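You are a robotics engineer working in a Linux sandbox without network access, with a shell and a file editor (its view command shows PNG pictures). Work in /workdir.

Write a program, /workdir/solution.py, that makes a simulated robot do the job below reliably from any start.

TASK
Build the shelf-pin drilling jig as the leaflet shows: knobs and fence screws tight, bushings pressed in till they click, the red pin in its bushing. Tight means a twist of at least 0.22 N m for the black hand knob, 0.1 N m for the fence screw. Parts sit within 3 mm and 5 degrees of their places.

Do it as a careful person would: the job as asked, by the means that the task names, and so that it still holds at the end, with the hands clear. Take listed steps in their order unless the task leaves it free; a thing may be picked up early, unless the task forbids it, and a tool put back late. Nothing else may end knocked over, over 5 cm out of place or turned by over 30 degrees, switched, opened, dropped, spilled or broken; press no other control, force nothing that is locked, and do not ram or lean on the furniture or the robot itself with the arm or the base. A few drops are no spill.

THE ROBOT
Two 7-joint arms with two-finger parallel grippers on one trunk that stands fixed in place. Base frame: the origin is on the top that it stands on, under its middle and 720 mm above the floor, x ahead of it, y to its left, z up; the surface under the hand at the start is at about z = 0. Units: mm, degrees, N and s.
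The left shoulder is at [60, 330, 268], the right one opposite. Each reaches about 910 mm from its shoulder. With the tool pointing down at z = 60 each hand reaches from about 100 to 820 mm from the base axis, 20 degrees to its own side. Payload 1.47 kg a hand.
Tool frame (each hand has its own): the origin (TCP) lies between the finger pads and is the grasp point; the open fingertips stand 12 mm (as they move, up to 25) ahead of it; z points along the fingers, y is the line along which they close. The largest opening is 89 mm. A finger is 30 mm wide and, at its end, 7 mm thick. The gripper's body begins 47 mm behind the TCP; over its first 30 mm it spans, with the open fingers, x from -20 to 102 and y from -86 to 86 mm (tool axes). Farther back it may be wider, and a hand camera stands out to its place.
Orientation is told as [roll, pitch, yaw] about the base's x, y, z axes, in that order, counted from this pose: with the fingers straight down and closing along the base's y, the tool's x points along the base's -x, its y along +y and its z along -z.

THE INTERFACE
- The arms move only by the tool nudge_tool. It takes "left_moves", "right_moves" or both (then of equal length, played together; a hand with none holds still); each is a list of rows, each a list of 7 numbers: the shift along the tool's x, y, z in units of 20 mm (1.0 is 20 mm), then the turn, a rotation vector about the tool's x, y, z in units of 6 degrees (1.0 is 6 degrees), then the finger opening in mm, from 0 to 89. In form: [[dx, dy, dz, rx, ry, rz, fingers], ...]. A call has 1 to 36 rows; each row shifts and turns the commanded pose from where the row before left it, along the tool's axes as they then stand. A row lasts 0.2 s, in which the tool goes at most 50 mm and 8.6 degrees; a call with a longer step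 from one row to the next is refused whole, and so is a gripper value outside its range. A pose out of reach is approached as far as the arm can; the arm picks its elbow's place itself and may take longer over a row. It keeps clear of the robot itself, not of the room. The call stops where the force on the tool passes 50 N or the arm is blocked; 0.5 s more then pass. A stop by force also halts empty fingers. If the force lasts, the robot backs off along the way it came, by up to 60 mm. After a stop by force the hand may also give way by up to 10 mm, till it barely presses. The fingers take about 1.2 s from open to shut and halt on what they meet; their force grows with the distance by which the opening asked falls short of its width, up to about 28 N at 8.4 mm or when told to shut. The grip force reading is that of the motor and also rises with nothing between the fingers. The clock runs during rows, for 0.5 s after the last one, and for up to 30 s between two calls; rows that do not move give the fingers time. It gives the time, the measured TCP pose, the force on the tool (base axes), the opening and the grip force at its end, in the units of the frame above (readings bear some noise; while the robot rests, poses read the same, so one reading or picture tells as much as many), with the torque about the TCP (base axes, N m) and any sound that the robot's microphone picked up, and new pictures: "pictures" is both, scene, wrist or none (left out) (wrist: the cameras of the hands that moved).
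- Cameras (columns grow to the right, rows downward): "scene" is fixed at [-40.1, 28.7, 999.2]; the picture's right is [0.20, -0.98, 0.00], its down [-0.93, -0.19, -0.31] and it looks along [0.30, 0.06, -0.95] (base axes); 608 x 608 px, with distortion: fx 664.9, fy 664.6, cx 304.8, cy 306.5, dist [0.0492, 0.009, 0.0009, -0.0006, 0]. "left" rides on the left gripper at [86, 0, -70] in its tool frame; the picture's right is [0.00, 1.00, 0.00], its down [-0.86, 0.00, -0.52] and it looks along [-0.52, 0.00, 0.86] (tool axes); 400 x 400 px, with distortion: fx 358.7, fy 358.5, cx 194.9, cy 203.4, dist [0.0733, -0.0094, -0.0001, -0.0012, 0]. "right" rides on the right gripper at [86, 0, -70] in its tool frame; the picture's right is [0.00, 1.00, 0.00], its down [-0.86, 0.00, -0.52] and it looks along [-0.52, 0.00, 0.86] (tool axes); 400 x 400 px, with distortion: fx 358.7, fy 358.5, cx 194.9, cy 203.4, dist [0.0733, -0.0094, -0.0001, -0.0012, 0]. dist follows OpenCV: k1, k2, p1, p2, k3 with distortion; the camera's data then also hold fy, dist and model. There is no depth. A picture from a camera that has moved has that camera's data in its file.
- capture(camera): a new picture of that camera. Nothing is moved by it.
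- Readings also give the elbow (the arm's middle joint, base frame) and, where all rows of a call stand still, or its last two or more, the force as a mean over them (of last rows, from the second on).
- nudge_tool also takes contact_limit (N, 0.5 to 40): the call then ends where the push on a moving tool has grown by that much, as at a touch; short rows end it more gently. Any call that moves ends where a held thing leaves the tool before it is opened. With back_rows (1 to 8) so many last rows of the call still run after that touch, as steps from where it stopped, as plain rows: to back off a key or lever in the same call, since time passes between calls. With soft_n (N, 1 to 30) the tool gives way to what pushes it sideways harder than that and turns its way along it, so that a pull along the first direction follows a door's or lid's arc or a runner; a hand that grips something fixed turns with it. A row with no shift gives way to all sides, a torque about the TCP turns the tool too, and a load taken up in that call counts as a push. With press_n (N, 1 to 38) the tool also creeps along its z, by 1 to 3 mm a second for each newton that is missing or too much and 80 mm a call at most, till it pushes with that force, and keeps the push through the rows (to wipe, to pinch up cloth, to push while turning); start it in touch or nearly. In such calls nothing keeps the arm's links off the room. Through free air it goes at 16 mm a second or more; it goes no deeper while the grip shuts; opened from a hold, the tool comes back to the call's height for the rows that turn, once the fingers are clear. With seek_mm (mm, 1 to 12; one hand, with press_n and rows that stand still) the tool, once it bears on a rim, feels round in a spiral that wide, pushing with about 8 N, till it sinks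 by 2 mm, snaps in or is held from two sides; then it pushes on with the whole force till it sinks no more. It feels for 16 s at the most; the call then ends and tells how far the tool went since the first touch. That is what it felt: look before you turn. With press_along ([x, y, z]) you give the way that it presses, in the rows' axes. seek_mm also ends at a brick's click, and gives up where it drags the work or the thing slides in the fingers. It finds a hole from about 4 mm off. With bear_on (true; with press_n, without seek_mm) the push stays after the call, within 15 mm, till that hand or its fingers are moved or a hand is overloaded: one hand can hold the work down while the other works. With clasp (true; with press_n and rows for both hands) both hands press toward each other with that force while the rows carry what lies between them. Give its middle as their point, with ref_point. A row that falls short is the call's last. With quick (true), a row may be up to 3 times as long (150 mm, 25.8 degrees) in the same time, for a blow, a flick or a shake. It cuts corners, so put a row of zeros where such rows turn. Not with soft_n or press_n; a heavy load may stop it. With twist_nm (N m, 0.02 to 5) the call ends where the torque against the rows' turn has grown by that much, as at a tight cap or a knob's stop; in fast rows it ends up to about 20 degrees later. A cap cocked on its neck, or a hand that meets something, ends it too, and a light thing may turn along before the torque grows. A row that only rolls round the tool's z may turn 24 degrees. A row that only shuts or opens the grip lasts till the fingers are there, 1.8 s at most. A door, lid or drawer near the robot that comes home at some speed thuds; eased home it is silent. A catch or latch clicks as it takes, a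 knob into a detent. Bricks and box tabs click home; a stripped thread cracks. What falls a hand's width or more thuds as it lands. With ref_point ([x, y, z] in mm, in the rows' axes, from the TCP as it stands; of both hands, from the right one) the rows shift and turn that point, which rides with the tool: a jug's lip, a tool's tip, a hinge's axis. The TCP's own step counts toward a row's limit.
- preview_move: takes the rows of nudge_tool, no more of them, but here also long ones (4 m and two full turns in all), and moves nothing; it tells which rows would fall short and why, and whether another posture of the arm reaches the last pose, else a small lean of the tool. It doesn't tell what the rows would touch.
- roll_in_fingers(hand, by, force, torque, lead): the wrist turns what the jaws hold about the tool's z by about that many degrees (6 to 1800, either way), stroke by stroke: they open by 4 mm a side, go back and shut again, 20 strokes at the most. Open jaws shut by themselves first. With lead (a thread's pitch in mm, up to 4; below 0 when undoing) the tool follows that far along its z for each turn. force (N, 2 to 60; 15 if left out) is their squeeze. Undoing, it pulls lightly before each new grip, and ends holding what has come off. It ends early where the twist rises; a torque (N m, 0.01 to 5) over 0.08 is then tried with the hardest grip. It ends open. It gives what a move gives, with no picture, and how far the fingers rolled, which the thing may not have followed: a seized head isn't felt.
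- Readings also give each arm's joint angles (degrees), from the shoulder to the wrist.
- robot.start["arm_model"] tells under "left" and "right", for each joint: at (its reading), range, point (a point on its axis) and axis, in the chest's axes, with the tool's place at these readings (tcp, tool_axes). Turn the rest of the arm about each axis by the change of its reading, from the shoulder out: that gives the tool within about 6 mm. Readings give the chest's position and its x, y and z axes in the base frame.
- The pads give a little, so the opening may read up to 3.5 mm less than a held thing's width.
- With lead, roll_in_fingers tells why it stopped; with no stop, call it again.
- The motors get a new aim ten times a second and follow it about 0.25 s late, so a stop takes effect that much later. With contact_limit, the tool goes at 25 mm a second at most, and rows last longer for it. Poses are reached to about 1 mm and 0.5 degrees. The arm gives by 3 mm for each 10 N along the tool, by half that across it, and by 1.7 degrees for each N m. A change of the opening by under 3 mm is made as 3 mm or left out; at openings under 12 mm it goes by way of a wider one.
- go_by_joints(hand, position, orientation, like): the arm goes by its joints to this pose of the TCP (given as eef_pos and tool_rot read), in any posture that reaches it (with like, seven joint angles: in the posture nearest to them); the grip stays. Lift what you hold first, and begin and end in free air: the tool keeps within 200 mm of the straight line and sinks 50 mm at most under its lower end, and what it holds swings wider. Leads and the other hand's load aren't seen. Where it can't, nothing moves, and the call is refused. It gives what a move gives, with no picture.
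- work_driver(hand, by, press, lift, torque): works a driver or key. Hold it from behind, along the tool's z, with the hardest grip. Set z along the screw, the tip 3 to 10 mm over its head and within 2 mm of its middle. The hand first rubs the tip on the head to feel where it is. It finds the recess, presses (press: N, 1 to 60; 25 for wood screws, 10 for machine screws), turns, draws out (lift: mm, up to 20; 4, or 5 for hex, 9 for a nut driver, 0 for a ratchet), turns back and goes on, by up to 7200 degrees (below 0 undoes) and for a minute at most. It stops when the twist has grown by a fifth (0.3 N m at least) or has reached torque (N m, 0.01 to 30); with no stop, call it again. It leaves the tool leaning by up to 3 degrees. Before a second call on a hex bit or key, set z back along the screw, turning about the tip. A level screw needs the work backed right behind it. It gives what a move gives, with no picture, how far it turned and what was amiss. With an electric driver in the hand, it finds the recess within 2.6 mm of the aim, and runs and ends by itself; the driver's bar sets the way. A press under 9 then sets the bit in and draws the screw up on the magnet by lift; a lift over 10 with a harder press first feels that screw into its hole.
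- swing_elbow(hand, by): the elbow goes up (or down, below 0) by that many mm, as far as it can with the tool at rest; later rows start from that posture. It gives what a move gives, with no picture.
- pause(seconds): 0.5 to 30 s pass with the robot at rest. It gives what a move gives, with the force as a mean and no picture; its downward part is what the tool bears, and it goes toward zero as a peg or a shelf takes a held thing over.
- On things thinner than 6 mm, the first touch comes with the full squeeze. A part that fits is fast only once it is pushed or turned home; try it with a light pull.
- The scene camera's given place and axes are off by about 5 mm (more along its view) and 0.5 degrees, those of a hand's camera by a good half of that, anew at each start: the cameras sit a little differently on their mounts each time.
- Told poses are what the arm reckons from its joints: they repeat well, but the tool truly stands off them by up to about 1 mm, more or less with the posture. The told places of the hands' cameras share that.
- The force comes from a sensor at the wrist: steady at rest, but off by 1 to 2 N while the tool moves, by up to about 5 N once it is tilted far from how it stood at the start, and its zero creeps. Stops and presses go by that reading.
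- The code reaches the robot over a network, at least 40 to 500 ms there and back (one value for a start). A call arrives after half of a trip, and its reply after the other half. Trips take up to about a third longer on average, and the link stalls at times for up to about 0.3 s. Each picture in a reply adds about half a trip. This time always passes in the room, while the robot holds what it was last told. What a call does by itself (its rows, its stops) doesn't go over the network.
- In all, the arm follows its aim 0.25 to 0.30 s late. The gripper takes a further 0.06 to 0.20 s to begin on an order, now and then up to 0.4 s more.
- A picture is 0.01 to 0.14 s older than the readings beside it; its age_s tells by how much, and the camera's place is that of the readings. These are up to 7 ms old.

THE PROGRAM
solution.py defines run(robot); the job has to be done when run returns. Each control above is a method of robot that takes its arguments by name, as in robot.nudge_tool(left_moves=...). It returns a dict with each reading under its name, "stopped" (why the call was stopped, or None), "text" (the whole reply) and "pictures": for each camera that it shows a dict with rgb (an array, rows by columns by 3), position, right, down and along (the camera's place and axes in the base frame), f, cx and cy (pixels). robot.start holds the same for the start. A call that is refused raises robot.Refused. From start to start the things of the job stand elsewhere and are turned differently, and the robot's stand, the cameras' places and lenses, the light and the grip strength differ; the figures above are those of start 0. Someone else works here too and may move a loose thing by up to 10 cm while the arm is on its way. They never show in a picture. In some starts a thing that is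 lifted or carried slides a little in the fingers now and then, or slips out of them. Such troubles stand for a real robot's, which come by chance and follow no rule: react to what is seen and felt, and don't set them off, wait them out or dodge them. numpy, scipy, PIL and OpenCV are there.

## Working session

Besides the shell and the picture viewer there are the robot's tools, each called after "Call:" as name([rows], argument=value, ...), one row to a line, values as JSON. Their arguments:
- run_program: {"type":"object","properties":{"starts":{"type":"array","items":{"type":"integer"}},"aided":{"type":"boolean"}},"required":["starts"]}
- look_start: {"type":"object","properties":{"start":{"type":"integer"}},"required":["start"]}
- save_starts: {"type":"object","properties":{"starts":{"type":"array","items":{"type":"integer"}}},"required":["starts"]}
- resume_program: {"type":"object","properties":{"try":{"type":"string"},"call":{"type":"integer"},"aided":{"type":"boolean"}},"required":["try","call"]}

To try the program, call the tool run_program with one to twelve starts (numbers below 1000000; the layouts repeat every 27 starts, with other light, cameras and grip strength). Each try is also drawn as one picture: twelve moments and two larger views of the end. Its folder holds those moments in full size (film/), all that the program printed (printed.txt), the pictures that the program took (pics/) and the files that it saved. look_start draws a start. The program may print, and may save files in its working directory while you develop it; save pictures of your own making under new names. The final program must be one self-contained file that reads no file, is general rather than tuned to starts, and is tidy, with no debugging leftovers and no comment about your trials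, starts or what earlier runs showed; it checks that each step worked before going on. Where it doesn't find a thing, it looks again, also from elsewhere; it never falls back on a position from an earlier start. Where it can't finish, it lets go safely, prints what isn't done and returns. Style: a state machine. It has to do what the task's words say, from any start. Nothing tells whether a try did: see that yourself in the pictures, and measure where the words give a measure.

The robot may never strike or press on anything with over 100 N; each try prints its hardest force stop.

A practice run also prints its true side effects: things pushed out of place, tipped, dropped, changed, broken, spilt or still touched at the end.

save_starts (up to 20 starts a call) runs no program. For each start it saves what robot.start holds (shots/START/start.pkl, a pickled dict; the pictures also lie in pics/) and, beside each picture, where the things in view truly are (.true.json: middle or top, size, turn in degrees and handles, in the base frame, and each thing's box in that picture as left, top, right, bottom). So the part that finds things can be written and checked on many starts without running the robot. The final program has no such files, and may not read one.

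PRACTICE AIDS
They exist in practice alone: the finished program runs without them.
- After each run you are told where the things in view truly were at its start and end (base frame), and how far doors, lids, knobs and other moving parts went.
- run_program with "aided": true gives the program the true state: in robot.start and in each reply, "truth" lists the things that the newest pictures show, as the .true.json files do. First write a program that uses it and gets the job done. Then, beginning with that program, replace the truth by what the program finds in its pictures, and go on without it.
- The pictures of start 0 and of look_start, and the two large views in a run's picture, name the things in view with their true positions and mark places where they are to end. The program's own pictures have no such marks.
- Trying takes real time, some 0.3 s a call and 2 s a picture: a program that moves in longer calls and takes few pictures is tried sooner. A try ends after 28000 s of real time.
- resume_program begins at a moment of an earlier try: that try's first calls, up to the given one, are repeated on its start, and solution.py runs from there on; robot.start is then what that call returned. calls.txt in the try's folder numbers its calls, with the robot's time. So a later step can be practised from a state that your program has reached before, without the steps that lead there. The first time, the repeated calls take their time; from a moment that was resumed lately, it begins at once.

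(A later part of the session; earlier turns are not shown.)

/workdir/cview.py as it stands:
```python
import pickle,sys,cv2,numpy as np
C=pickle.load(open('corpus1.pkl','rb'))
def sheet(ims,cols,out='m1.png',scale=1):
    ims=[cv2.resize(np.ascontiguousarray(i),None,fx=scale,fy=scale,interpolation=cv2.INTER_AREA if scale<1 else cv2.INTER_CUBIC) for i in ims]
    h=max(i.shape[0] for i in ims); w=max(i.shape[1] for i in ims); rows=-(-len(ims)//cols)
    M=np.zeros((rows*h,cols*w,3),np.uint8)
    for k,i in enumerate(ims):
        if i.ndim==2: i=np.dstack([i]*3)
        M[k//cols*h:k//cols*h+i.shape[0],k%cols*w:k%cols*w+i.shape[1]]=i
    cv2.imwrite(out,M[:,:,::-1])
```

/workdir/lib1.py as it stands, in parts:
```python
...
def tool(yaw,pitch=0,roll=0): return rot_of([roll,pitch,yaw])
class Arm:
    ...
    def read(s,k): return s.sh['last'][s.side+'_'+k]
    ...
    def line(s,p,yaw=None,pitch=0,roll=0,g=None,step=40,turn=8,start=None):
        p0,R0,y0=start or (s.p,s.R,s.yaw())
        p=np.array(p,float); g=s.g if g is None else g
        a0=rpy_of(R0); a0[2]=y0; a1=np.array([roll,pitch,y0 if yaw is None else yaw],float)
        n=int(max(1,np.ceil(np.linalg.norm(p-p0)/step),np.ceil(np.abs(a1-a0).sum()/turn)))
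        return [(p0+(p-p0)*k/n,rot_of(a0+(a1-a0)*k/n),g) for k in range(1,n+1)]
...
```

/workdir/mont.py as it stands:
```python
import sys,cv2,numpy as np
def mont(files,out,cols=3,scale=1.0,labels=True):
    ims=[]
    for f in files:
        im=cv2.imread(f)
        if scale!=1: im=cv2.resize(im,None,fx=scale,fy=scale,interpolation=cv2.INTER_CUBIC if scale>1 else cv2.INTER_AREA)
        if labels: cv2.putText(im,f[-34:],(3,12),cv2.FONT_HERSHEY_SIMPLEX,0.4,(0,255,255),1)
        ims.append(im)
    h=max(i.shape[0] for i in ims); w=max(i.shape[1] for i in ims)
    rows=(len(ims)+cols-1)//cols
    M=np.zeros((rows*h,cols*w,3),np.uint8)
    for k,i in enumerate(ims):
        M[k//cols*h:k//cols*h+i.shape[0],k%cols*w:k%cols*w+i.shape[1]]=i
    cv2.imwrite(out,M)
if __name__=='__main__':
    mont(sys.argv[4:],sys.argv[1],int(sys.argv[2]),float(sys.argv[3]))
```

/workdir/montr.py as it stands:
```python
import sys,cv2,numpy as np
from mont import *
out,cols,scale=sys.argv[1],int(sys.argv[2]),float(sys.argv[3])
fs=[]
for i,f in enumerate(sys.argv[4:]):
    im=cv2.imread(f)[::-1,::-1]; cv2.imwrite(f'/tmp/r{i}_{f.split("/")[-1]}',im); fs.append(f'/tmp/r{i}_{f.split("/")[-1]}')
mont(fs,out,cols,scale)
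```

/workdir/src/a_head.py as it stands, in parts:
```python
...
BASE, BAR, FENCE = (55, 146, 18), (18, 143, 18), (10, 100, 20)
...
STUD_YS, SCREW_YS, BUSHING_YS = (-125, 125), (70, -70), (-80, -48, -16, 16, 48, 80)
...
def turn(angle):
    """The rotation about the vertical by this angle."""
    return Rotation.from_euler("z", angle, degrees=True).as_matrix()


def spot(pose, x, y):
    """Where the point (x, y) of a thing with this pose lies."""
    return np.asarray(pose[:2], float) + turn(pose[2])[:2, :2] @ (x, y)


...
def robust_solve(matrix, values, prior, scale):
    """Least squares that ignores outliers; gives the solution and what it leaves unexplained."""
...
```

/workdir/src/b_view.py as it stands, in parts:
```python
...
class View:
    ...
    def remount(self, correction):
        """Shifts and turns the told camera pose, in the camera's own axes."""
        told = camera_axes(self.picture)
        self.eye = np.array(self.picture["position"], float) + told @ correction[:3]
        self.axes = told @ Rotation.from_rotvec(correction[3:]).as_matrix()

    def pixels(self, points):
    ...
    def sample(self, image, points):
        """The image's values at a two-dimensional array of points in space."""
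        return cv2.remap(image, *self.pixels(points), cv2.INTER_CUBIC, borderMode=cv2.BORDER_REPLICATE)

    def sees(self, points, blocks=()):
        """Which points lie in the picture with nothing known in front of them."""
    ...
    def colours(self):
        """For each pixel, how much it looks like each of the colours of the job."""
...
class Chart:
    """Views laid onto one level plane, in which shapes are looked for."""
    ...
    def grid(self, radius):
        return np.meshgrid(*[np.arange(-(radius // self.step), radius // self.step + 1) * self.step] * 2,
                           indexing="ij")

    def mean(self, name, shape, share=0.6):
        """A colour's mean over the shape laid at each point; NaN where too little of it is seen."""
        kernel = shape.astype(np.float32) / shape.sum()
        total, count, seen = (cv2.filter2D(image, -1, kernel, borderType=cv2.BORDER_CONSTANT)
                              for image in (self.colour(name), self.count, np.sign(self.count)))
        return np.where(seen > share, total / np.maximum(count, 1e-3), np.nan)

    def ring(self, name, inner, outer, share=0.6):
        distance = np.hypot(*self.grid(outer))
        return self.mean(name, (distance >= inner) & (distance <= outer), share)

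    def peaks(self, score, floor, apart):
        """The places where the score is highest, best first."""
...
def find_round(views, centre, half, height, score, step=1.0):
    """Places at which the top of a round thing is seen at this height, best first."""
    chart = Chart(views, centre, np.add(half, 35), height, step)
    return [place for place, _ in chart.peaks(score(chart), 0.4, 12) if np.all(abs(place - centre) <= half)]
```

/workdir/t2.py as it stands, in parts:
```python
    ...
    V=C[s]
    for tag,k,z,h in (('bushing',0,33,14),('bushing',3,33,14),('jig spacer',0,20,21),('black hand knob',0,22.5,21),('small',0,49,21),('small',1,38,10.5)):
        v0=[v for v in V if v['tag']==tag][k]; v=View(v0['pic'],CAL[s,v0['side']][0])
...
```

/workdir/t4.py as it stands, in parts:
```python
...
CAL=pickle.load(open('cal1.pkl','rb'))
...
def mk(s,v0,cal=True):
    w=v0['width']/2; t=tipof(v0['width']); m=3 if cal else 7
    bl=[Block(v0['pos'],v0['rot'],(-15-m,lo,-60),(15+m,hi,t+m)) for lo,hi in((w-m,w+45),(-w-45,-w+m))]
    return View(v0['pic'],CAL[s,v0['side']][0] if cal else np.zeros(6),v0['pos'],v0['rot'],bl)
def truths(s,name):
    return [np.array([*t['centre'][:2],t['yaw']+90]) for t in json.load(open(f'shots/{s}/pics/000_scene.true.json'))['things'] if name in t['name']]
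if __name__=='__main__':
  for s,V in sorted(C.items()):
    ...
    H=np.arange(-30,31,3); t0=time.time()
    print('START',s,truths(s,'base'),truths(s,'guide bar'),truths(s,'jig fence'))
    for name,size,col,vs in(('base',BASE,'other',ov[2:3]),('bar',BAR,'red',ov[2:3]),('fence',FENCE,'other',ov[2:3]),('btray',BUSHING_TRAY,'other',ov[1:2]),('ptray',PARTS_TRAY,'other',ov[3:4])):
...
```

```bash
cd /workdir && cat > src/c_edges.py <<'EOF'


# ---------------------------------------------------------------- measuring things by their edges

# An outline lies in a thing's own axes, heights counted from its top. Its mix of red, green and blue
# falls along its normals. Where it faces the camera, the edge that shows lies lower by `drop`.
Outline = namedtuple("Outline", "points normals mix drop")
BRIGHT, RED, BLUE, STEEL, ORANGE = (1, 0, 0), (1, -2, 0), (-0.5, -0.5, 1), (-0.7, 0, 1), (1, 0, -2)


def circle(radius, mix, drop=0, centre=(0, 0, 0), tilt=0):
    """A round outline; with a radius below zero, that of a hole."""
    angles = np.linspace(0, 2 * np.pi, max(16, int(4 * abs(radius))), endpoint=False)
    normals = np.c_[np.cos(angles), np.sin(angles), 0 * angles]
    normals = Rotation.from_euler("y", tilt, degrees=True).apply(normals)
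    return Outline(centre + radius * normals, normals, mix, drop)


def rectangle(size, mix, drop=0, shrink=0):
    points, normals = [], []
    for axis, sign in ((0, 1), (0, -1), (1, 1), (1, -1)):
        normal, half = sign * np.eye(3)[axis], size[1 - axis]
        for along in np.linspace(3 - half, half - 3, max(8, int(half / 2))):
            points.append(normal * (size[axis] - shrink) + along * np.eye(3)[1 - axis])
            normals.append(normal)
    return Outline(np.array(points), np.array(normals), mix, drop)


def edge_offsets(view, mix, points, normals, reach):
    """How far along each normal the mix falls most steeply; NaN where there is no clear edge."""
    steps = np.arange(-reach - 0.4, reach + 0.5, 0.2)
    lines = points[:, None] + steps[:, None] * normals[:, None]
    sideways = np.cross(normals, (0, 0, 0.5))[:, None]
    light = sum(view.sample(view.linear, lines + k * sideways) for k in (-1, 0, 1)) / 3
    fall = -gaussian_filter1d(light @ mix, 1.5, axis=1, order=1, mode="nearest") / 0.2
    rows, peak = np.arange(len(points)), fall[:, 2:-2].argmax(1) + 2
    before, most, after = (fall[rows, peak + k] for k in (-1, 0, 1))
    clear = (most >= np.maximum(before, after)) & (most > 0.05 * (light[rows, peak] @ np.abs(mix)) + 0.002)
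    return np.where(clear, steps[peak] + 0.1 * (before - after) / np.minimum(before - 2 * most + after, -1e-9), np.nan)


def edge_equations(view, outlines, pose, reach, blocks):
    """One row for each edge point in sight: how the pose and the camera's mount move it, and its offset."""
    origin, rows = np.array([pose[0], pose[1], pose[3]]), [np.zeros((0, 11))]
    for points, normals, mix, drop in outlines:
        points, normals = origin + points @ turn(pose[2]).T, normals @ turn(pose[2]).T
        facing = ((view.eye - points) * normals).sum(1) > 0
        points[facing, 2] -= drop
        use = np.isfinite(points[:, 2])
        use[use] = view.sees(points[use], blocks)
        if use.any():
            points, normals = points[use], normals[use]
            rays = points - view.eye
            across = np.cross(np.cross(normals, (0, 0, 1)), rays)
            across /= (across * normals).sum(1, keepdims=True)
            rows.append(np.c_[across[:, :2], np.radians(np.cross(points - origin, across)[:, 2]), across[:, 2],
                              -across @ view.axes, -np.cross(rays, across) @ view.axes,
                              edge_offsets(view, np.array(mix, float), points, normals, reach)])
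    return np.vstack(rows)


def fit(views, outlines, pose, reach=4, blocks=(), free=(1, 1, 0, 0)):
    """Moves the pose's free figures till the outlines lie on the edges; also gives the share that does."""
    pose, prior = np.array(pose, float), np.where(free, 0.05, 1e9)
    for span in (reach, max(reach / 2, 1.5), 1.5, 1.0):
        rows = np.vstack([edge_equations(view, outlines, pose, span, blocks) for view in views])
        found = rows[np.isfinite(rows[:, -1])]
        if len(found) < 8:
            return pose, 0.0
        shift, rest = robust_solve(found[:, :4], found[:, -1], prior, span / 3)
        pose += shift
    return pose, np.sum(abs(rest) < 0.5) / len(rows)


def fit_mount(views, things):
    """The correction of a camera's mount under which all views agree on where the things lie."""
    correction, poses = np.zeros(6), np.array([pose for _, pose in things], float)
    for span in (8, 6, 4, 2, 1.2, 1.2):
        rows = []
        for view in views:
            view.remount(correction)
            for k, (outlines, _) in enumerate(things):
                own = edge_equations(view, outlines, poses[k], span, ())
                rows.append(np.c_[np.kron(np.eye(len(things))[k], own[:, :3]), own[:, 4:]])
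        rows = np.vstack(rows)
        found = rows[np.isfinite(rows[:, -1])]
        shift, rest = robust_solve(found[:, :-1], found[:, -1], np.full(found.shape[1] - 1, 1e-3), span / 4)
        poses[:, :3] += shift[:-6].reshape(-1, 3)
        correction += shift[-6:]
    return correction, np.sum(abs(rest) < 0.5) / max(len(rows), 1)
EOF
cat > t5.py <<'EOF'
from t4 import *
exec(open('src/c_edges.py').read())
np.set_printoptions(suppress=True,linewidth=220,precision=2)
def T4(s,name,top): return [np.array([*t,top]) for t in truths(s,name)]
def base_out(drop,shrink): return [rectangle(BASE,BRIGHT,drop,shrink)]+[circle(-3.5,BRIGHT,centre=(25,y,-4)) for y in SCREW_YS]
def bar_out(drop=18): return [rectangle(BAR,RED,drop,0.1)]+[circle(-6.2,BRIGHT,centre=(0,y,0)) for y in BUSHING_YS]+[circle(-4.4,BRIGHT,centre=(0,y,0)) for y in STUD_YS]
if __name__=='__main__':
 for drop,shrink in((np.nan,0.45),(0,0.45),(18,0.45)):
  R=[];Q=[];M=[];E=[];sw=[]
  for s,V in sorted(C.items()):
    for side in('left','right'):
        vs=[mk(s,v,False) for v in V if v['side']==side and v['tag'] in('cal','calhi')]
        rng=np.random.default_rng(s)
        b=T4(s,'base',18)[0]; r=T4(s,'guide bar',18)[0]; d=np.r_[rng.uniform(-5,5,2),0,0]
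        cor,q=fit_mount(vs,[(base_out(drop,shrink),b+d+[0,0,1.5,0]),(bar_out(),r+d-[0,0,1.5,0])])
        M.append(np.r_[cor[:3]-CAL[s,side][0][:3],np.degrees(cor[3:]-CAL[s,side][0][3:]),q])
        for v in vs: v.remount(cor)
        b0,q=fit(vs,base_out(drop,shrink),b,free=(1,1,1,0)); E.append(b0-b)
        for v in vs:
            rows=edge_equations(v,base_out(drop,shrink)[:1],b0,1.5,()); near=rows[:,3]<0
            sw.append((np.nanmedian(rows[near,-1]) if near.sum()>5 else np.nan,np.nanmedian(rows[~near,-1])))
        for v0 in V:
            if v0['side']==side and v0['tag'] in('cal','stud','fingers'):
                v=mk(s,v0); v.remount(cor)
                p,q=fit([v],base_out(drop,shrink),b0+[1,-1,0.3,0],free=(1,1,1,0))
                R.append(np.r_[spot(p,*(turn(-b0[2])[:2,:2]@(v0['pos'][:2]-b0[:2])))-v0['pos'][:2],p[2]-b0[2]]); Q.append(q)
  R=np.array(R); print('drop',drop,'rms',np.sqrt((R**2).mean(0)),'max',abs(R).max(0),'Q',np.percentile(Q,[0,10,50]),'near/far',np.nanmedian(sw,0),np.nanstd(sw,0),'err',np.abs(E).max(0))
  print(np.abs(M).max(0),np.min(M,0)[-1])
EOF
time python t5.py
```

```text
drop nan rms [0.3  0.29 0.06] max [1.17 0.84 0.26] Q [0.89 0.95 1.  ] near/far [ nan 0.06] [ nan 0.15] err [1.25 1.26 0.39 0.  ]
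[0.14 0.12 0.21 0.03 0.04 0.09 0.93] 0.8038321167883211
drop 0 rms [0.28 0.29 0.05] max [0.94 0.85 0.17] Q [0.88 0.94 0.99] near/far [0.15 0.05] [0.23 0.14] err [1.26 1.27 0.32 0.  ]
[0.12 0.14 0.28 0.03 0.03 0.12 0.93] 0.8068561872909699
drop 18 rms [1.63 0.99 0.26] max [4.97 5.58 2.42] Q [0.32 0.58 0.95] near/far [-0.81  0.05] [0.48 0.17] err [1.3  1.28 0.48 0.  ]
[0.11 0.15 0.36 0.03 0.04 0.1  0.88] 0.758347245409015/workdir/t5.py:27: RuntimeWarning: All-NaN slice encountered
  R=np.array(R); print('drop',drop,'rms',np.sqrt((R**2).mean(0)),'max',abs(R).max(0),'Q',np.percentile(Q,[0,10,50]),'near/far',np.nanmedian(sw,0),np.nanstd(sw,0),'err',np.abs(E).max(0))
numpy/lib/_nanfunctions_impl.py:2015: RuntimeWarning: Degrees of freedom <= 0 for slice.
  var = nanvar(a, axis=axis, dtype=dtype, out=out, ddof=ddof,

real	0m13.628s
user	0m13.482s
sys	0m0.264s
```

```bash
cd /workdir && cat > t6.py <<'EOF'
from t5 import *
CAL2={}
for s,V in sorted(C.items()):
    for side in('left','right'):
        vs=[mk(s,v,False) for v in V if v['side']==side and v['tag'] in('cal','calhi')]
        cor,q=fit_mount(vs,[(base_out(0,0.4),T4(s,'base',18)[0]),(bar_out(),T4(s,'guide bar',18)[0])])
        CAL2[s,side]=(cor,None,None)
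pickle.dump(CAL2,open('cal1.pkl','wb'))
EOF
python t6.py; cat > t7.py <<'EOF'
from t5 import *
nan=np.nan
def ev(name,side,tags,places,top,variants):
    for label,out in variants.items():
        D=[];Q=[];S=[]
        for s,V in sorted(C.items()):
            b=truths(s,'base')[0][:2]
            vs=[mk(s,v) for v in V if v['side']==side and v['tag'] in tags]
            P=places(s,b); d=[]
            for p in P:
                for v in vs:
                    if not v.sees(np.array([[*p,top]])+np.array([[14,0,0],[-14,0,0],[0,14,0],[0,-14,0]])).all() or np.linalg.norm(v.tcp[:2]-p)>75: continue
                    q,sup=fit([v],out,[*(p+[0.8,-0.8]),0,top],3)
                    d.append((q[:2]-p,v.tool[:2,:2])); Q.append(sup)
                    S.append([np.nanmedian(edge_equations(v,[o],q,1.2,())[:,-1]) for o in out])
            if d:
                m=np.mean([x for x,_ in d],0); D+=[R.T@(x-m) for x,R in d]; 
                if VERB: print(s,m,len(d))
        D=np.array(D); print(name,label,len(D),'tool mean',D.mean(0),'rms',np.sqrt((D**2).mean(0)),'max',abs(D).max(0),'Q',np.percentile(Q,[0,10,50]),'swell',np.nanmedian(S,0))
import warnings; warnings.simplefilter('ignore'); VERB=0
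B4=(-0.4,0,1)
ev('bush','left',('bushing',),lambda s,b:[b+[10,255]+q for q in TRAY_BUSHINGS],33,{
 'far':[circle(8.6,STEEL,nan)],'far4':[circle(8.6,B4,nan)],'drop':[circle(8.8,STEEL,9)],'far+hole':[circle(8.6,STEEL,nan),circle(-2.8,BRIGHT)],'drop+hole':[circle(8.8,STEEL,9),circle(-2.8,BRIGHT)],'hole':[circle(-2.8,BRIGHT)]})
ev('spacer','left',('jig spacer','black hand knob'),lambda s,b:[t[:2] for t in truths(s,'spacer')],20,{
 'far':[circle(13.7,BLUE,nan)],'top':[circle(13.7,BLUE,0)],'top+hole':[circle(13.7,BLUE,0),circle(-4.6,BLUE)],'drop+hole':[circle(13.7,BLUE,20),circle(-4.6,BLUE)],'far+hole':[circle(13.7,BLUE,nan),circle(-4.6,BLUE)]})
ev('knob','left',('jig spacer','black hand knob'),lambda s,b:[t[:2] for t in truths(s,'knob')],22.5,{
 'ring':[circle(7.7,BRIGHT)],'ring+hole':[circle(7.7,BRIGHT),circle(-4,BRIGHT)],'ringO':[circle(7.7,(1,0,-1)),circle(-4,(1,0,-1))]})
ev('pin','right',('small','washer'),lambda s,b:[b+[10,-255]+TRAY_PIN],49,{
 'far':[circle(8.6,RED,nan)],'drop':[circle(8.6,RED,16)],'drop1.5':[circle(8.6,(1,-1.5,0),16)],'lower':[circle(9,RED,13,(0,0,-2))]})
ev('screw','right',('small','washer'),lambda s,b:[b+[10,-255]+q for q in TRAY_SCREWS],38,{
 'far':[circle(5.3,STEEL,nan)],'drop':[circle(5.3,STEEL,3,(0,0,-1))],'drop4':[circle(5.3,B4,3,(0,0,-1))]})
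EOF
time python t7.py
```

```text
bush far 84 tool mean [0.1  0.03] rms [0.27 0.26] max [0.58 0.68] Q [0.85 0.94 1.  ] swell [-0.03]
bush far4 84 tool mean [0.12 0.08] rms [0.35 0.33] max [0.98 1.19] Q [0.58 0.84 0.95] swell [-0.05]
bush drop 84 tool mean [0.13 0.05] rms [0.28 0.27] max [0.69 0.74] Q [0.14 0.63 0.89] swell [-0.19]
bush far+hole 84 tool mean [0.16 0.05] rms [0.31 0.32] max [0.67 0.85] Q [0.59 0.72 0.8 ] swell [ 0.04 -0.25]
bush drop+hole 84 tool mean [0.19 0.04] rms [0.29 0.34] max [0.65 0.9 ] Q [0.55 0.69 0.8 ] swell [-0.18 -0.26]
bush hole 84 tool mean [0.25 0.13] rms [0.4  0.46] max [0.86 1.3 ] Q [0.   0.56 0.69] swell [-0.15]
spacer far 16 tool mean [ 0. -0.] rms [0.19 0.26] max [0.53 0.42] Q [0.59 0.72 0.87] swell [-0.08]
spacer top 16 tool mean [ 0. -0.] rms [0.09 0.24] max [0.19 0.49] Q [0.56 0.59 0.7 ] swell [-0.16]
spacer top+hole 16 tool mean [-0. -0.] rms [0.11 0.21] max [0.21 0.46] Q [0.54 0.58 0.75] swell [-0.18  0.02]
spacer drop+hole 16 tool mean [ 0. -0.] rms [0.09 0.24] max [0.17 0.45] Q [0.47 0.51 0.7 ] swell [-0.11  0.03]
spacer far+hole 16 tool mean [ 0. -0.] rms [0.1  0.24] max [0.18 0.41] Q [0.51 0.73 0.82] swell [-0.12  0.02]
knob ring 9 tool mean [-0. -0.] rms [0.14 0.21] max [0.3  0.45] Q [1. 1. 1.] swell [-0.15]
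knob ring+hole 9 tool mean [-0. -0.] rms [0.14 0.21] max [0.29 0.44] Q [0.87 0.89 0.98] swell [-0.15 -0.37]
knob ringO 9 tool mean [-0. -0.] rms [0.14 0.21] max [0.29 0.44] Q [0.87 0.89 1.  ] swell [-0.17 -0.37]
pin far 5 tool mean [0. 0.] rms [0. 0.] max [0. 0.] Q [0.83 0.88 0.94] swell [0.02]
pin drop 5 tool mean [0. 0.] rms [0. 0.] max [0. 0.] Q [0.62 0.65 0.76] swell [-0.1]
pin drop1.5 5 tool mean [0. 0.] rms [0. 0.] max [0. 0.] Q [0.68 0.74 0.85] swell [0.]
pin lower 5 tool mean [0. 0.] rms [0. 0.] max [0. 0.] Q [0.78 0.84 0.97] swell [0.05]
screw far 20 tool mean [ 0.11 -0.13] rms [0.67 0.32] max [2.41 0.88] Q [0.   0.64 0.82] swell [-0.12]
screw drop 20 tool mean [ 0.03 -0.01] rms [0.52 0.42] max [1.06 1.31] Q [0.   0.04 0.38] swell [-0.51]
screw drop4 20 tool mean [ 0.01 -0.08] rms [0.44 0.31] max [1.31 0.75] Q [0.   0.09 0.4 ] swell [-0.39]
real	0m3.553s
user	0m3.504s
sys	0m0.252s
```

```bash
cd /workdir && cat > dbg.py <<'EOF'
def overlay(v,outlines,pose,half=32,scale=4,centre=None):
    o=np.array([pose[0],pose[1],pose[3]]); u0,v0=v.pixels(o[None] if centre is None else np.array([centre])); u0,v0=float(u0[0]),float(v0[0])
    M=np.array([[-scale,0,scale*(u0+half)],[0,-scale,scale*(v0+half)]],float)
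    im=cv2.warpAffine(np.ascontiguousarray(v.picture['rgb']),M,(int(2*half*scale),)*2,flags=cv2.INTER_CUBIC)
    for P,N,mix,drop in outlines:
        P=o+P@turn(pose[2]).T; N=N@turn(pose[2]).T; f=((v.eye-P)*N).sum(1)>0; P[f,2]-=drop; k=np.isfinite(P[:,2]); P,N=P[k],N[k]; k=v.sees(P); P,N=P[k],N[k]
        if not len(P): continue
        t=edge_offsets(v,np.array(mix,float),P,N,1.0)
        for (a,b),tt in zip(np.c_[v.pixels(P)],t):
            q=M@[a,b,1]; cv2.circle(im,(int(q[0]*16),int(q[1]*16)),16,(0,255,0) if abs(tt)<0.5 else (255,0,255),-1,cv2.LINE_AA,4)
    return im
EOF
cat > t8.py <<'EOF'
from t5 import *
exec(open('dbg.py').read()); nan=np.nan
ims=[]
for s,V in sorted(C.items()):
    b=truths(s,'base')[0][:2]
    def one(tag,k,p,top,out,half=40):
        v=mk(s,[v for v in V if v['tag']==tag][k]); p=v.tcp[:2] if p is None else p
        q,sup=fit([v],out,[*p,0,top],3); im=overlay(v,out,q,half,100/half); cv2.putText(im,'%.2f'%sup,(2,14),0,0.5,(255,255,0),1); ims.append(im)
    for k in(0,1): one('jig spacer',k,None,20,[circle(13.6,BLUE,nan),circle(-4.6,BLUE)])
    one('black hand knob',0,None,22.5,[circle(7.6,BRIGHT),circle(-4.4,BRIGHT)],50)
    one('small',0,None,49,[circle(9,RED,13,(0,0,-2))])
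    for k in(1,2): one('small',k,None,38,[circle(5.2,STEEL,nan)],25)
    one('bushing',0,None,33,[circle(8.6,STEEL,nan)],30)
sheet(ims,7)
EOF
python t8.py
```

```text
(no output)
```

View /workdir/m1.png

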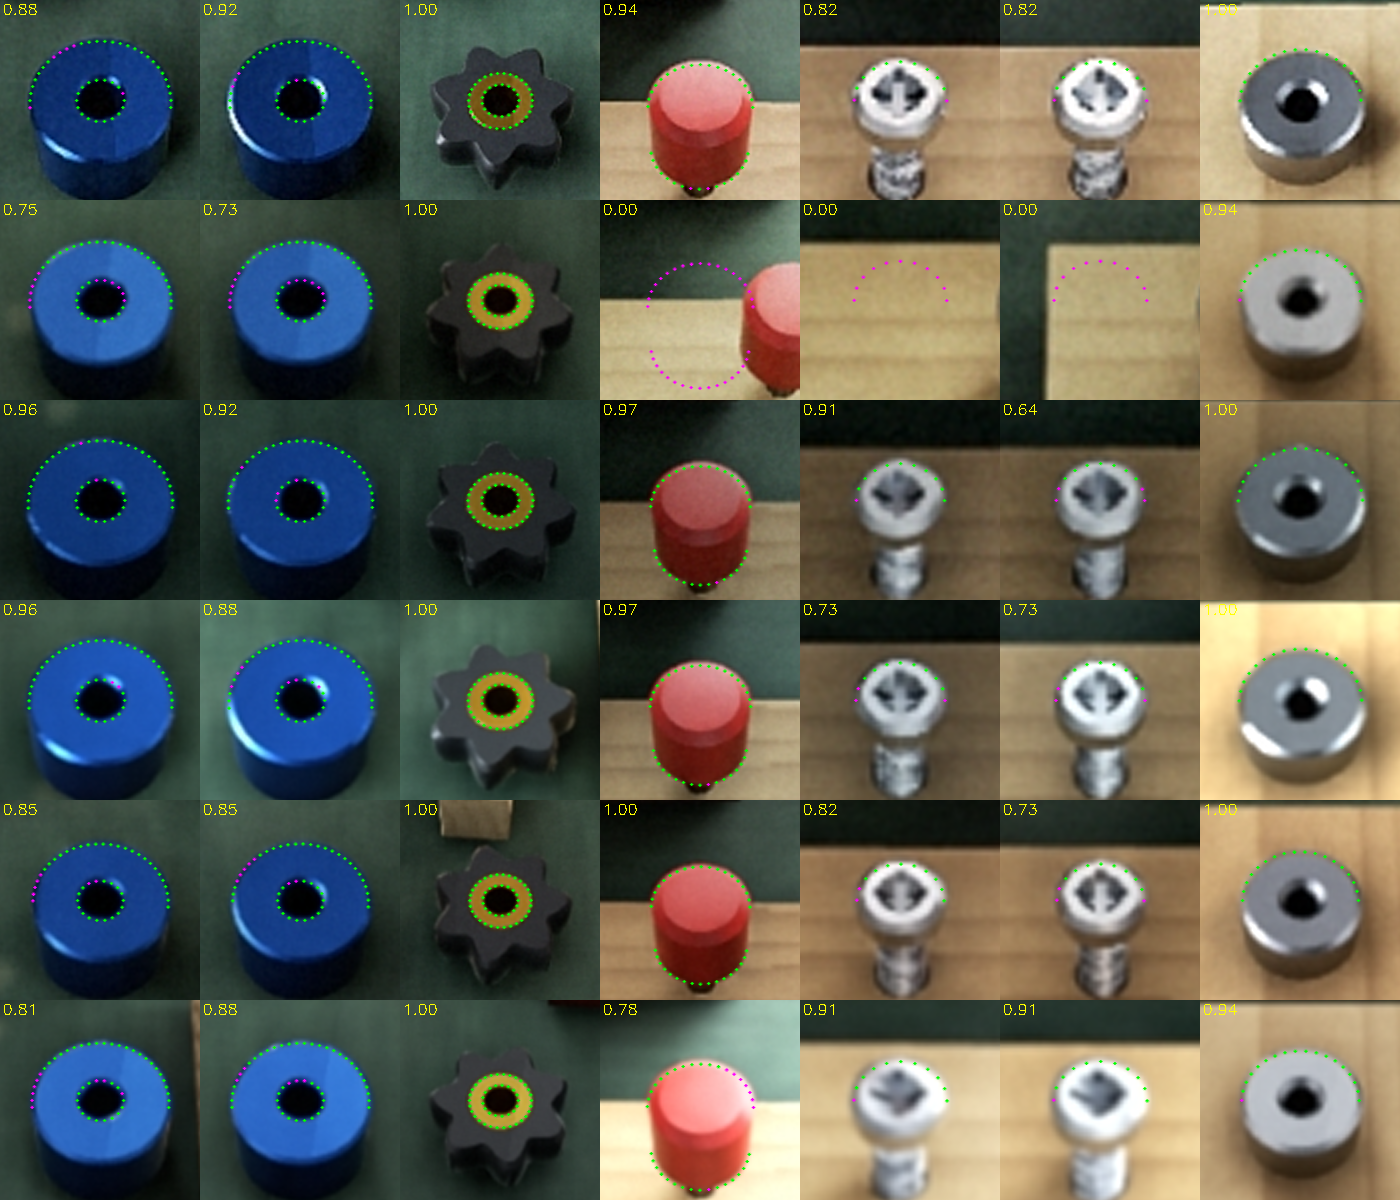

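```bash
cd /workdir && cat > t9.py <<'EOF'
from t5 import *
exec(open('dbg.py').read()); nan=np.nan
def warm(self): 
    r,g,b=cv2.split(cv2.GaussianBlur(self.rgb,(0,0),0.7)); self.colours['warm']=(r-b)/(r+b+0.04)
def washer_score(chart):
    return chart.ring("grey", 6, 10) * (1 - chart.ring("grey", 14, 18, 0.3))
ims=[]
for s,V in sorted(C.items()):
    b=truths(s,'base')[0][:2]; tray=b+[10,-255]
    W=[v for v in V if v['tag']=='washer']
    vs=[mk(s,W[0]),mk(s,W[2])]
    ov=[mk(s,v) for v in V if v['tag']=='over'][3:4]
    c=Chart(ov,tray,100,25,1); print(s,'OV',[(p-tray,round(float(q),2)) for p,q in c.peaks(washer_score(c),0.2,12)][:4])
    c=Chart(vs,tray,100,25,1); pk=c.peaks(washer_score(c),0.2,12); print('  close',[(p-tray,round(float(q),2)) for p,q in pk],'T',[t[:2]-tray for t in truths(s,'washer')])
    for p,_ in pk[:2]:
        peg=min((tray+q for q in TRAY_PEGS),key=lambda q:np.linalg.norm(q-p)); a=np.degrees(np.arctan2(*(p-peg)[::-1]))
        res=[]
        for name,top,tilt in(('flat',20,0),('peg',30,0),('lean',25.4,29)):
            out=[circle(12,STEEL,1.5,tilt=tilt)]
            q,sup=fit(vs,out,[*p,a,top],5)
            a2=np.degrees(np.arctan2(*(q[:2]-peg)[::-1])); q,sup=fit(vs,out,[*q[:2],a2,top],2)
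            res.append((sup,name,q,out))
        res.sort(key=lambda r:-r[0]); print('     ',[(round(float(r[0]),2),r[1]) for r in res],res[0][2][:2]-tray)
        for v in vs: ims.append(overlay(v,res[0][3],res[0][2],45,2.4))
sheet(ims,8)
EOF
python t9.py
```

```text
3 OV [(array([-12., -25.]), 0.85), (array([-13.,  30.]), 0.84), (array([26., 56.]), 0.32), (array([28.,  6.]), 0.3)]
  close [(array([-12., -25.]), 0.83), (array([90., 56.]), 0.73), (array([-14.,  30.]), 0.7), (array([73., 55.]), 0.57), (array([29., 55.]), 0.42), (array([24., -5.]), 0.36)] T [array([-11.,  29.]), array([-11., -25.])]
      [(0.5, 'lean'), (0.31, 'flat'), (0.28, 'peg')] [-11.35 -25.58]
      [(0.25, 'peg'), (0.21, 'flat'), (0.18, 'lean')] [92.62 58.48]
4 OV [(array([-23.,  31.]), 0.99), (array([-23., -30.]), 0.99), (array([ -5., -60.]), 0.44), (array([-34., -61.]), 0.37)]
  close [(array([-23.,  30.]), 1.0), (array([-23., -31.]), 0.93), (array([  7., -57.]), 0.44), (array([31., 56.]), 0.4), (array([21., -3.]), 0.28), (array([ 37., -72.]), 0.26), (array([-29., -59.]), 0.25)] T [array([-26.,  30.]), array([-26., -29.])]
      [(0.55, 'peg'), (0.48, 'flat'), (0.48, 'lean')] [-24.85  31.13]
      [(0.52, 'peg'), (0.48, 'flat'), (0.46, 'lean')] [-24.13 -28.28]
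5 OV [(array([-12.,  10.]), 0.99), (array([-24., -32.]), 0.99), (array([29., -6.]), 0.4), (array([29., 54.]), 0.39)]
  close [(array([-13.,  12.]), 0.93), (array([-23., -32.]), 0.92), (array([30., 55.]), 0.43), (array([27., -6.]), 0.38)] T [array([-12.,  12.]), array([-26., -30.])]
      [(0.57, 'flat'), (0.25, 'lean'), (0.22, 'peg')] [-11.24  11.6 ]
      [(0.52, 'peg'), (0.42, 'lean'), (0.35, 'flat')] [-24.98 -30.44]
9 OV [(array([-18., -44.]), 0.92), (array([-25.,  44.]), 0.77), (array([30., -5.]), 0.38), (array([29., 55.]), 0.36)]
  close [(array([-20., -42.]), 0.71), (array([-26.,  44.]), 0.7), (array([30., 55.]), 0.41), (array([28., -7.]), 0.37)] T [array([-28.,  45.]), array([-20., -45.])]
      [(0.54, 'lean'), (0.39, 'flat'), (0.31, 'peg')] [-18.42 -45.58]
      [(0.86, 'lean'), (0.61, 'flat'), (0.39, 'peg')] [-27.12  44.79]
14 OV [(array([-22., -31.]), 1.01), (array([-14.,   9.]), 1.0), (array([29., -7.]), 0.28), (array([28., 55.]), 0.28)]
  close [(array([-23., -34.]), 1.0), (array([-14.,  10.]), 0.99), (array([31., 54.]), 0.39), (array([26., -6.]), 0.36)] T [array([-13.,  10.]), array([-26., -30.])]
      [(0.64, 'peg'), (0.5, 'flat'), (0.21, 'lean')] [-25.35 -31.29]
      [(0.48, 'flat'), (0.25, 'peg'), (0.22, 'lean')] [-11.55   8.68]
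21 OV [(array([-25., -31.]), 0.97), (array([-26.,  13.]), 0.88), (array([-38., -62.]), 0.59), (array([ -7., -62.]), 0.52)]
  close [(array([-26.,  14.]), 0.85), (array([-24., -33.]), 0.79), (array([  7., -58.]), 0.57), (array([ 35., -14.]), 0.44), (array([29., 55.]), 0.43)] T [array([-26.,  13.]), array([-26., -30.])]
      [(0.77, 'lean'), (0.36, 'flat'), (0.34, 'peg')] [-26.28  12.56]
      [(0.8, 'peg'), (0.42, 'lean'), (0.41, 'flat')] [-26.02 -30.4 ]
```

View /workdir/m1.png

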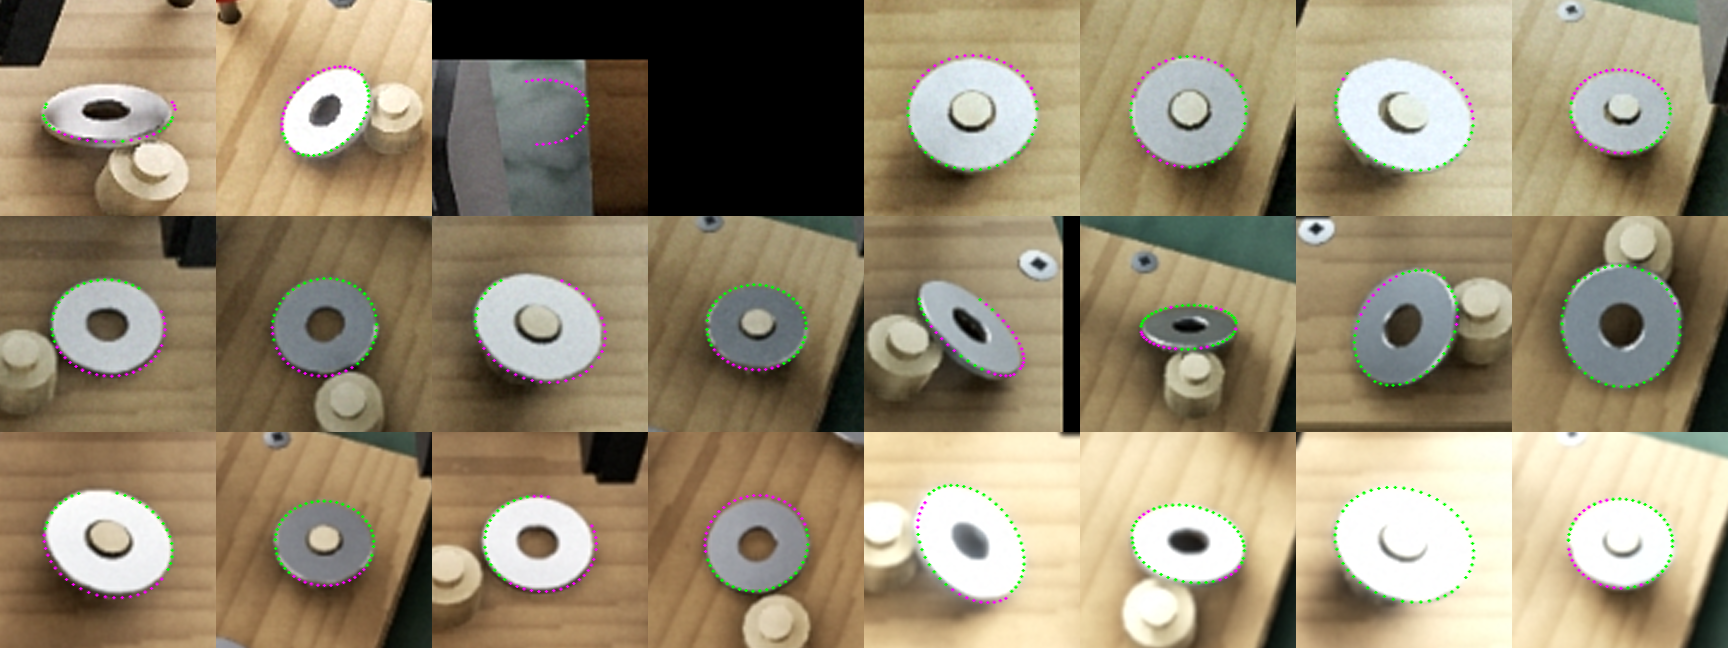

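```bash
cd /workdir && sed -i 's/out=\[circle(12,STEEL,1.5,tilt=tilt)\]/out=[circle(11.7,STEEL,0.3,tilt=tilt)]/' t9.py && python t9.py | grep "^      " ; ls runs/020_start0/pics/*right.png | tail -12; python montr.py m1.png 4 1.1 $(ls runs/020_start0/pics/*right.png | tail -8)
```

```text
      [(0.91, 'lean'), (0.35, 'peg'), (0.2, 'flat')] [-11.73 -25.02]
      [(0.29, 'flat'), (0.26, 'peg'), (0.18, 'lean')] [94.77 58.07]
      [(0.97, 'peg'), (0.51, 'lean'), (0.27, 'flat')] [-25.36  31.19]
      [(1.0, 'peg'), (0.42, 'lean'), (0.28, 'flat')] [-24.78 -27.84]
      [(0.99, 'flat'), (0.3, 'peg'), (0.21, 'lean')] [-11.2   11.62]
      [(0.88, 'peg'), (0.44, 'lean'), (0.24, 'flat')] [-25.02 -30.08]
      [(0.64, 'lean'), (0.33, 'flat'), (0.32, 'peg')] [-18.68 -45.15]
      [(0.68, 'lean'), (0.52, 'flat'), (0.49, 'peg')] [-27.21  44.94]
      [(0.99, 'peg'), (0.26, 'flat'), (0.21, 'lean')] [-25.13 -31.27]
      [(1.0, 'flat'), (0.27, 'peg'), (0.18, 'lean')] [-11.92   9.31]
      [(0.67, 'lean'), (0.35, 'peg'), (0.26, 'flat')] [-26.32  12.72]
      [(0.82, 'peg'), (0.26, 'flat'), (0.21, 'lean')] [-26.46 -30.31]
runs/020_start0/pics/500_right.png
runs/020_start0/pics/503_right.png
runs/020_start0/pics/505_right.png
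runs/020_start0/pics/507_right.png
runs/020_start0/pics/510_right.png
runs/020_start0/pics/512_right.png
runs/020_start0/pics/517_right.png
runs/020_start0/pics/519_right.png
runs/020_start0/pics/522_right.png
```

View /workdir/m1.png

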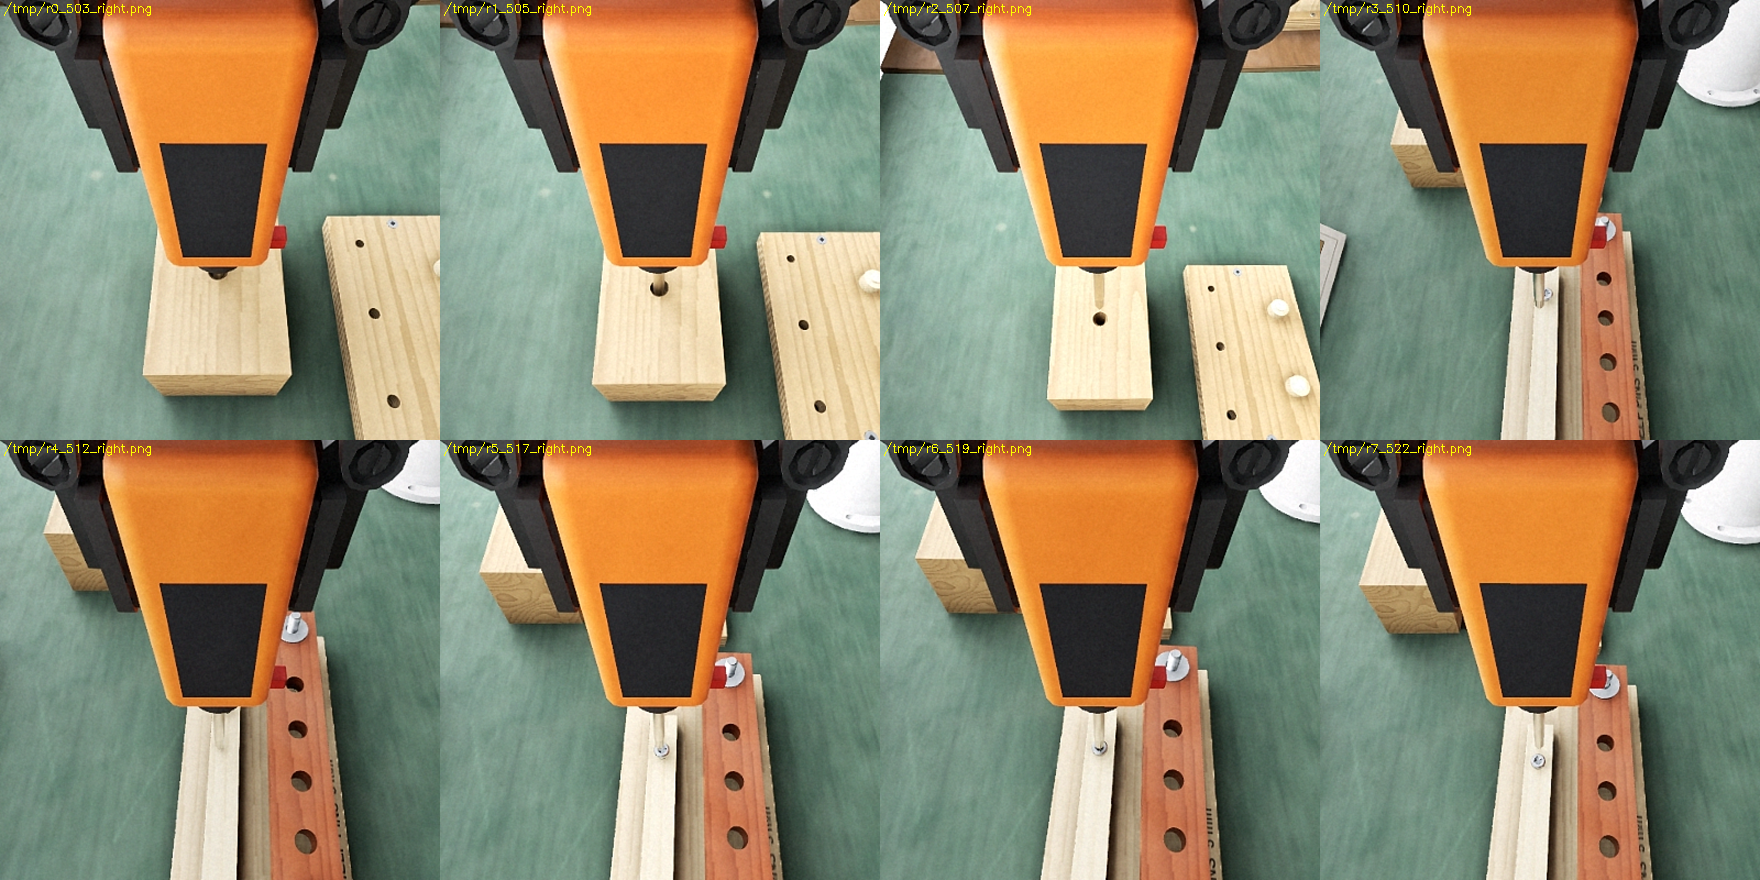

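```bash
cd /workdir && cat > t10.py <<'EOF'
from t5 import *
exec(open('dbg.py').read()); nan=np.nan
ims=[]
def leaflet_pose(views,centre,headings):
    chart=Chart(views,centre,(190,330),0,4)
    x,y=chart.grid(250); best=[]
    for h in headings:
        c,s=np.cos(np.radians(h)),np.sin(np.radians(h)); a,l=x*c+y*s,abs(y*c-x*s)-210
        on=chart.mean('other',(a>0)&(a<40)&(l<0),0.4); before=chart.mean('table',(a<0)&(a>-14)&(l<0),0.4); beside=np.nan_to_num(chart.mean('table',(a>0)&(a<20)&(l>0)&(l<30),0.2),nan=0.5)
        sc=np.nan_to_num(on*before*(0.5+0.5*beside)); i,j=np.unravel_index(sc.argmax(),sc.shape); best.append((sc[i,j],chart.xs[i],chart.ys[j],h))
    return max(best)
for s,V in sorted(C.items()):
    b=truths(s,'base')[0][:2]
    ov=[mk(s,v) for v in V if v['tag']=='over']
    t0=time.time(); L=leaflet_pose(ov,b+[300,0],range(-15,16,3)); print(s,np.array(L),'%.1f'%(time.time()-t0))
    c=Chart(ov,b+[60,0],(260,450),0,2)
    im=sum(sn[...,None]*v.sample(v.rgb,c.points) for v,sn in zip(ov,c.seen))/np.maximum(c.count,1)[...,None]; im=np.ascontiguousarray((im.clip(0,1)*255).astype(np.uint8))
    P=[spot(L[1:],0,y) for y in(-210,210)]; P=[(int((p[1]-c.ys[0])/2),int((p[0]-c.xs[0])/2)) for p in P]; cv2.line(im,*P,(255,0,0),1)
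    ims.append(im[::-1,::-1])
    print('   driver',find_round(ov[3:],b+[130,-260],(150,150),DRIVER_TOP,driver_score,2))
sheet(ims,2,scale=1.8)
EOF
python t10.py
```

```text
3 [  0.69 480.    66.     3.  ] 0.2
   driver [array([ 369., -199.]), array([ 315., -129.]), array([ 395., -111.]), array([ 313., -109.]), array([ 253., -183.]), array([ 307., -189.]), array([ 333., -193.])]
4 [  0.84 442.    96.     0.  ] 0.2
   driver [array([ 299., -113.]), array([ 335., -233.]), array([ 279., -219.]), array([ 293., -245.]), array([ 223., -143.]), array([ 237., -201.])]
5 [  0.57 432.   -78.     0.  ] 0.2
   driver [array([ 373., -199.]), array([ 313., -117.]), array([ 311., -143.]), array([ 311., -195.]), array([ 255., -185.]), array([ 389., -129.]), array([ 339., -195.]), array([251., -87.])]
9 [  0.62 480.   118.     0.  ] 0.2
   driver [array([315., -99.]), array([ 373., -199.]), array([ 313., -191.]), array([ 341., -195.]), array([ 257., -185.]), array([383., -81.])]
14 [  0.64 496.   110.    -3.  ] 0.2
   driver [array([ 319., -109.]), array([ 257., -187.]), array([ 395., -201.]), array([401., -87.]), array([ 329., -195.]), array([ 281., -187.])]
21 [  0.68 484.    46.     0.  ] 0.2
   driver [array([ 365., -197.]), array([ 315., -115.]), array([ 315., -139.]), array([ 311., -191.]), array([ 255., -183.]), array([ 391., -125.])]
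```

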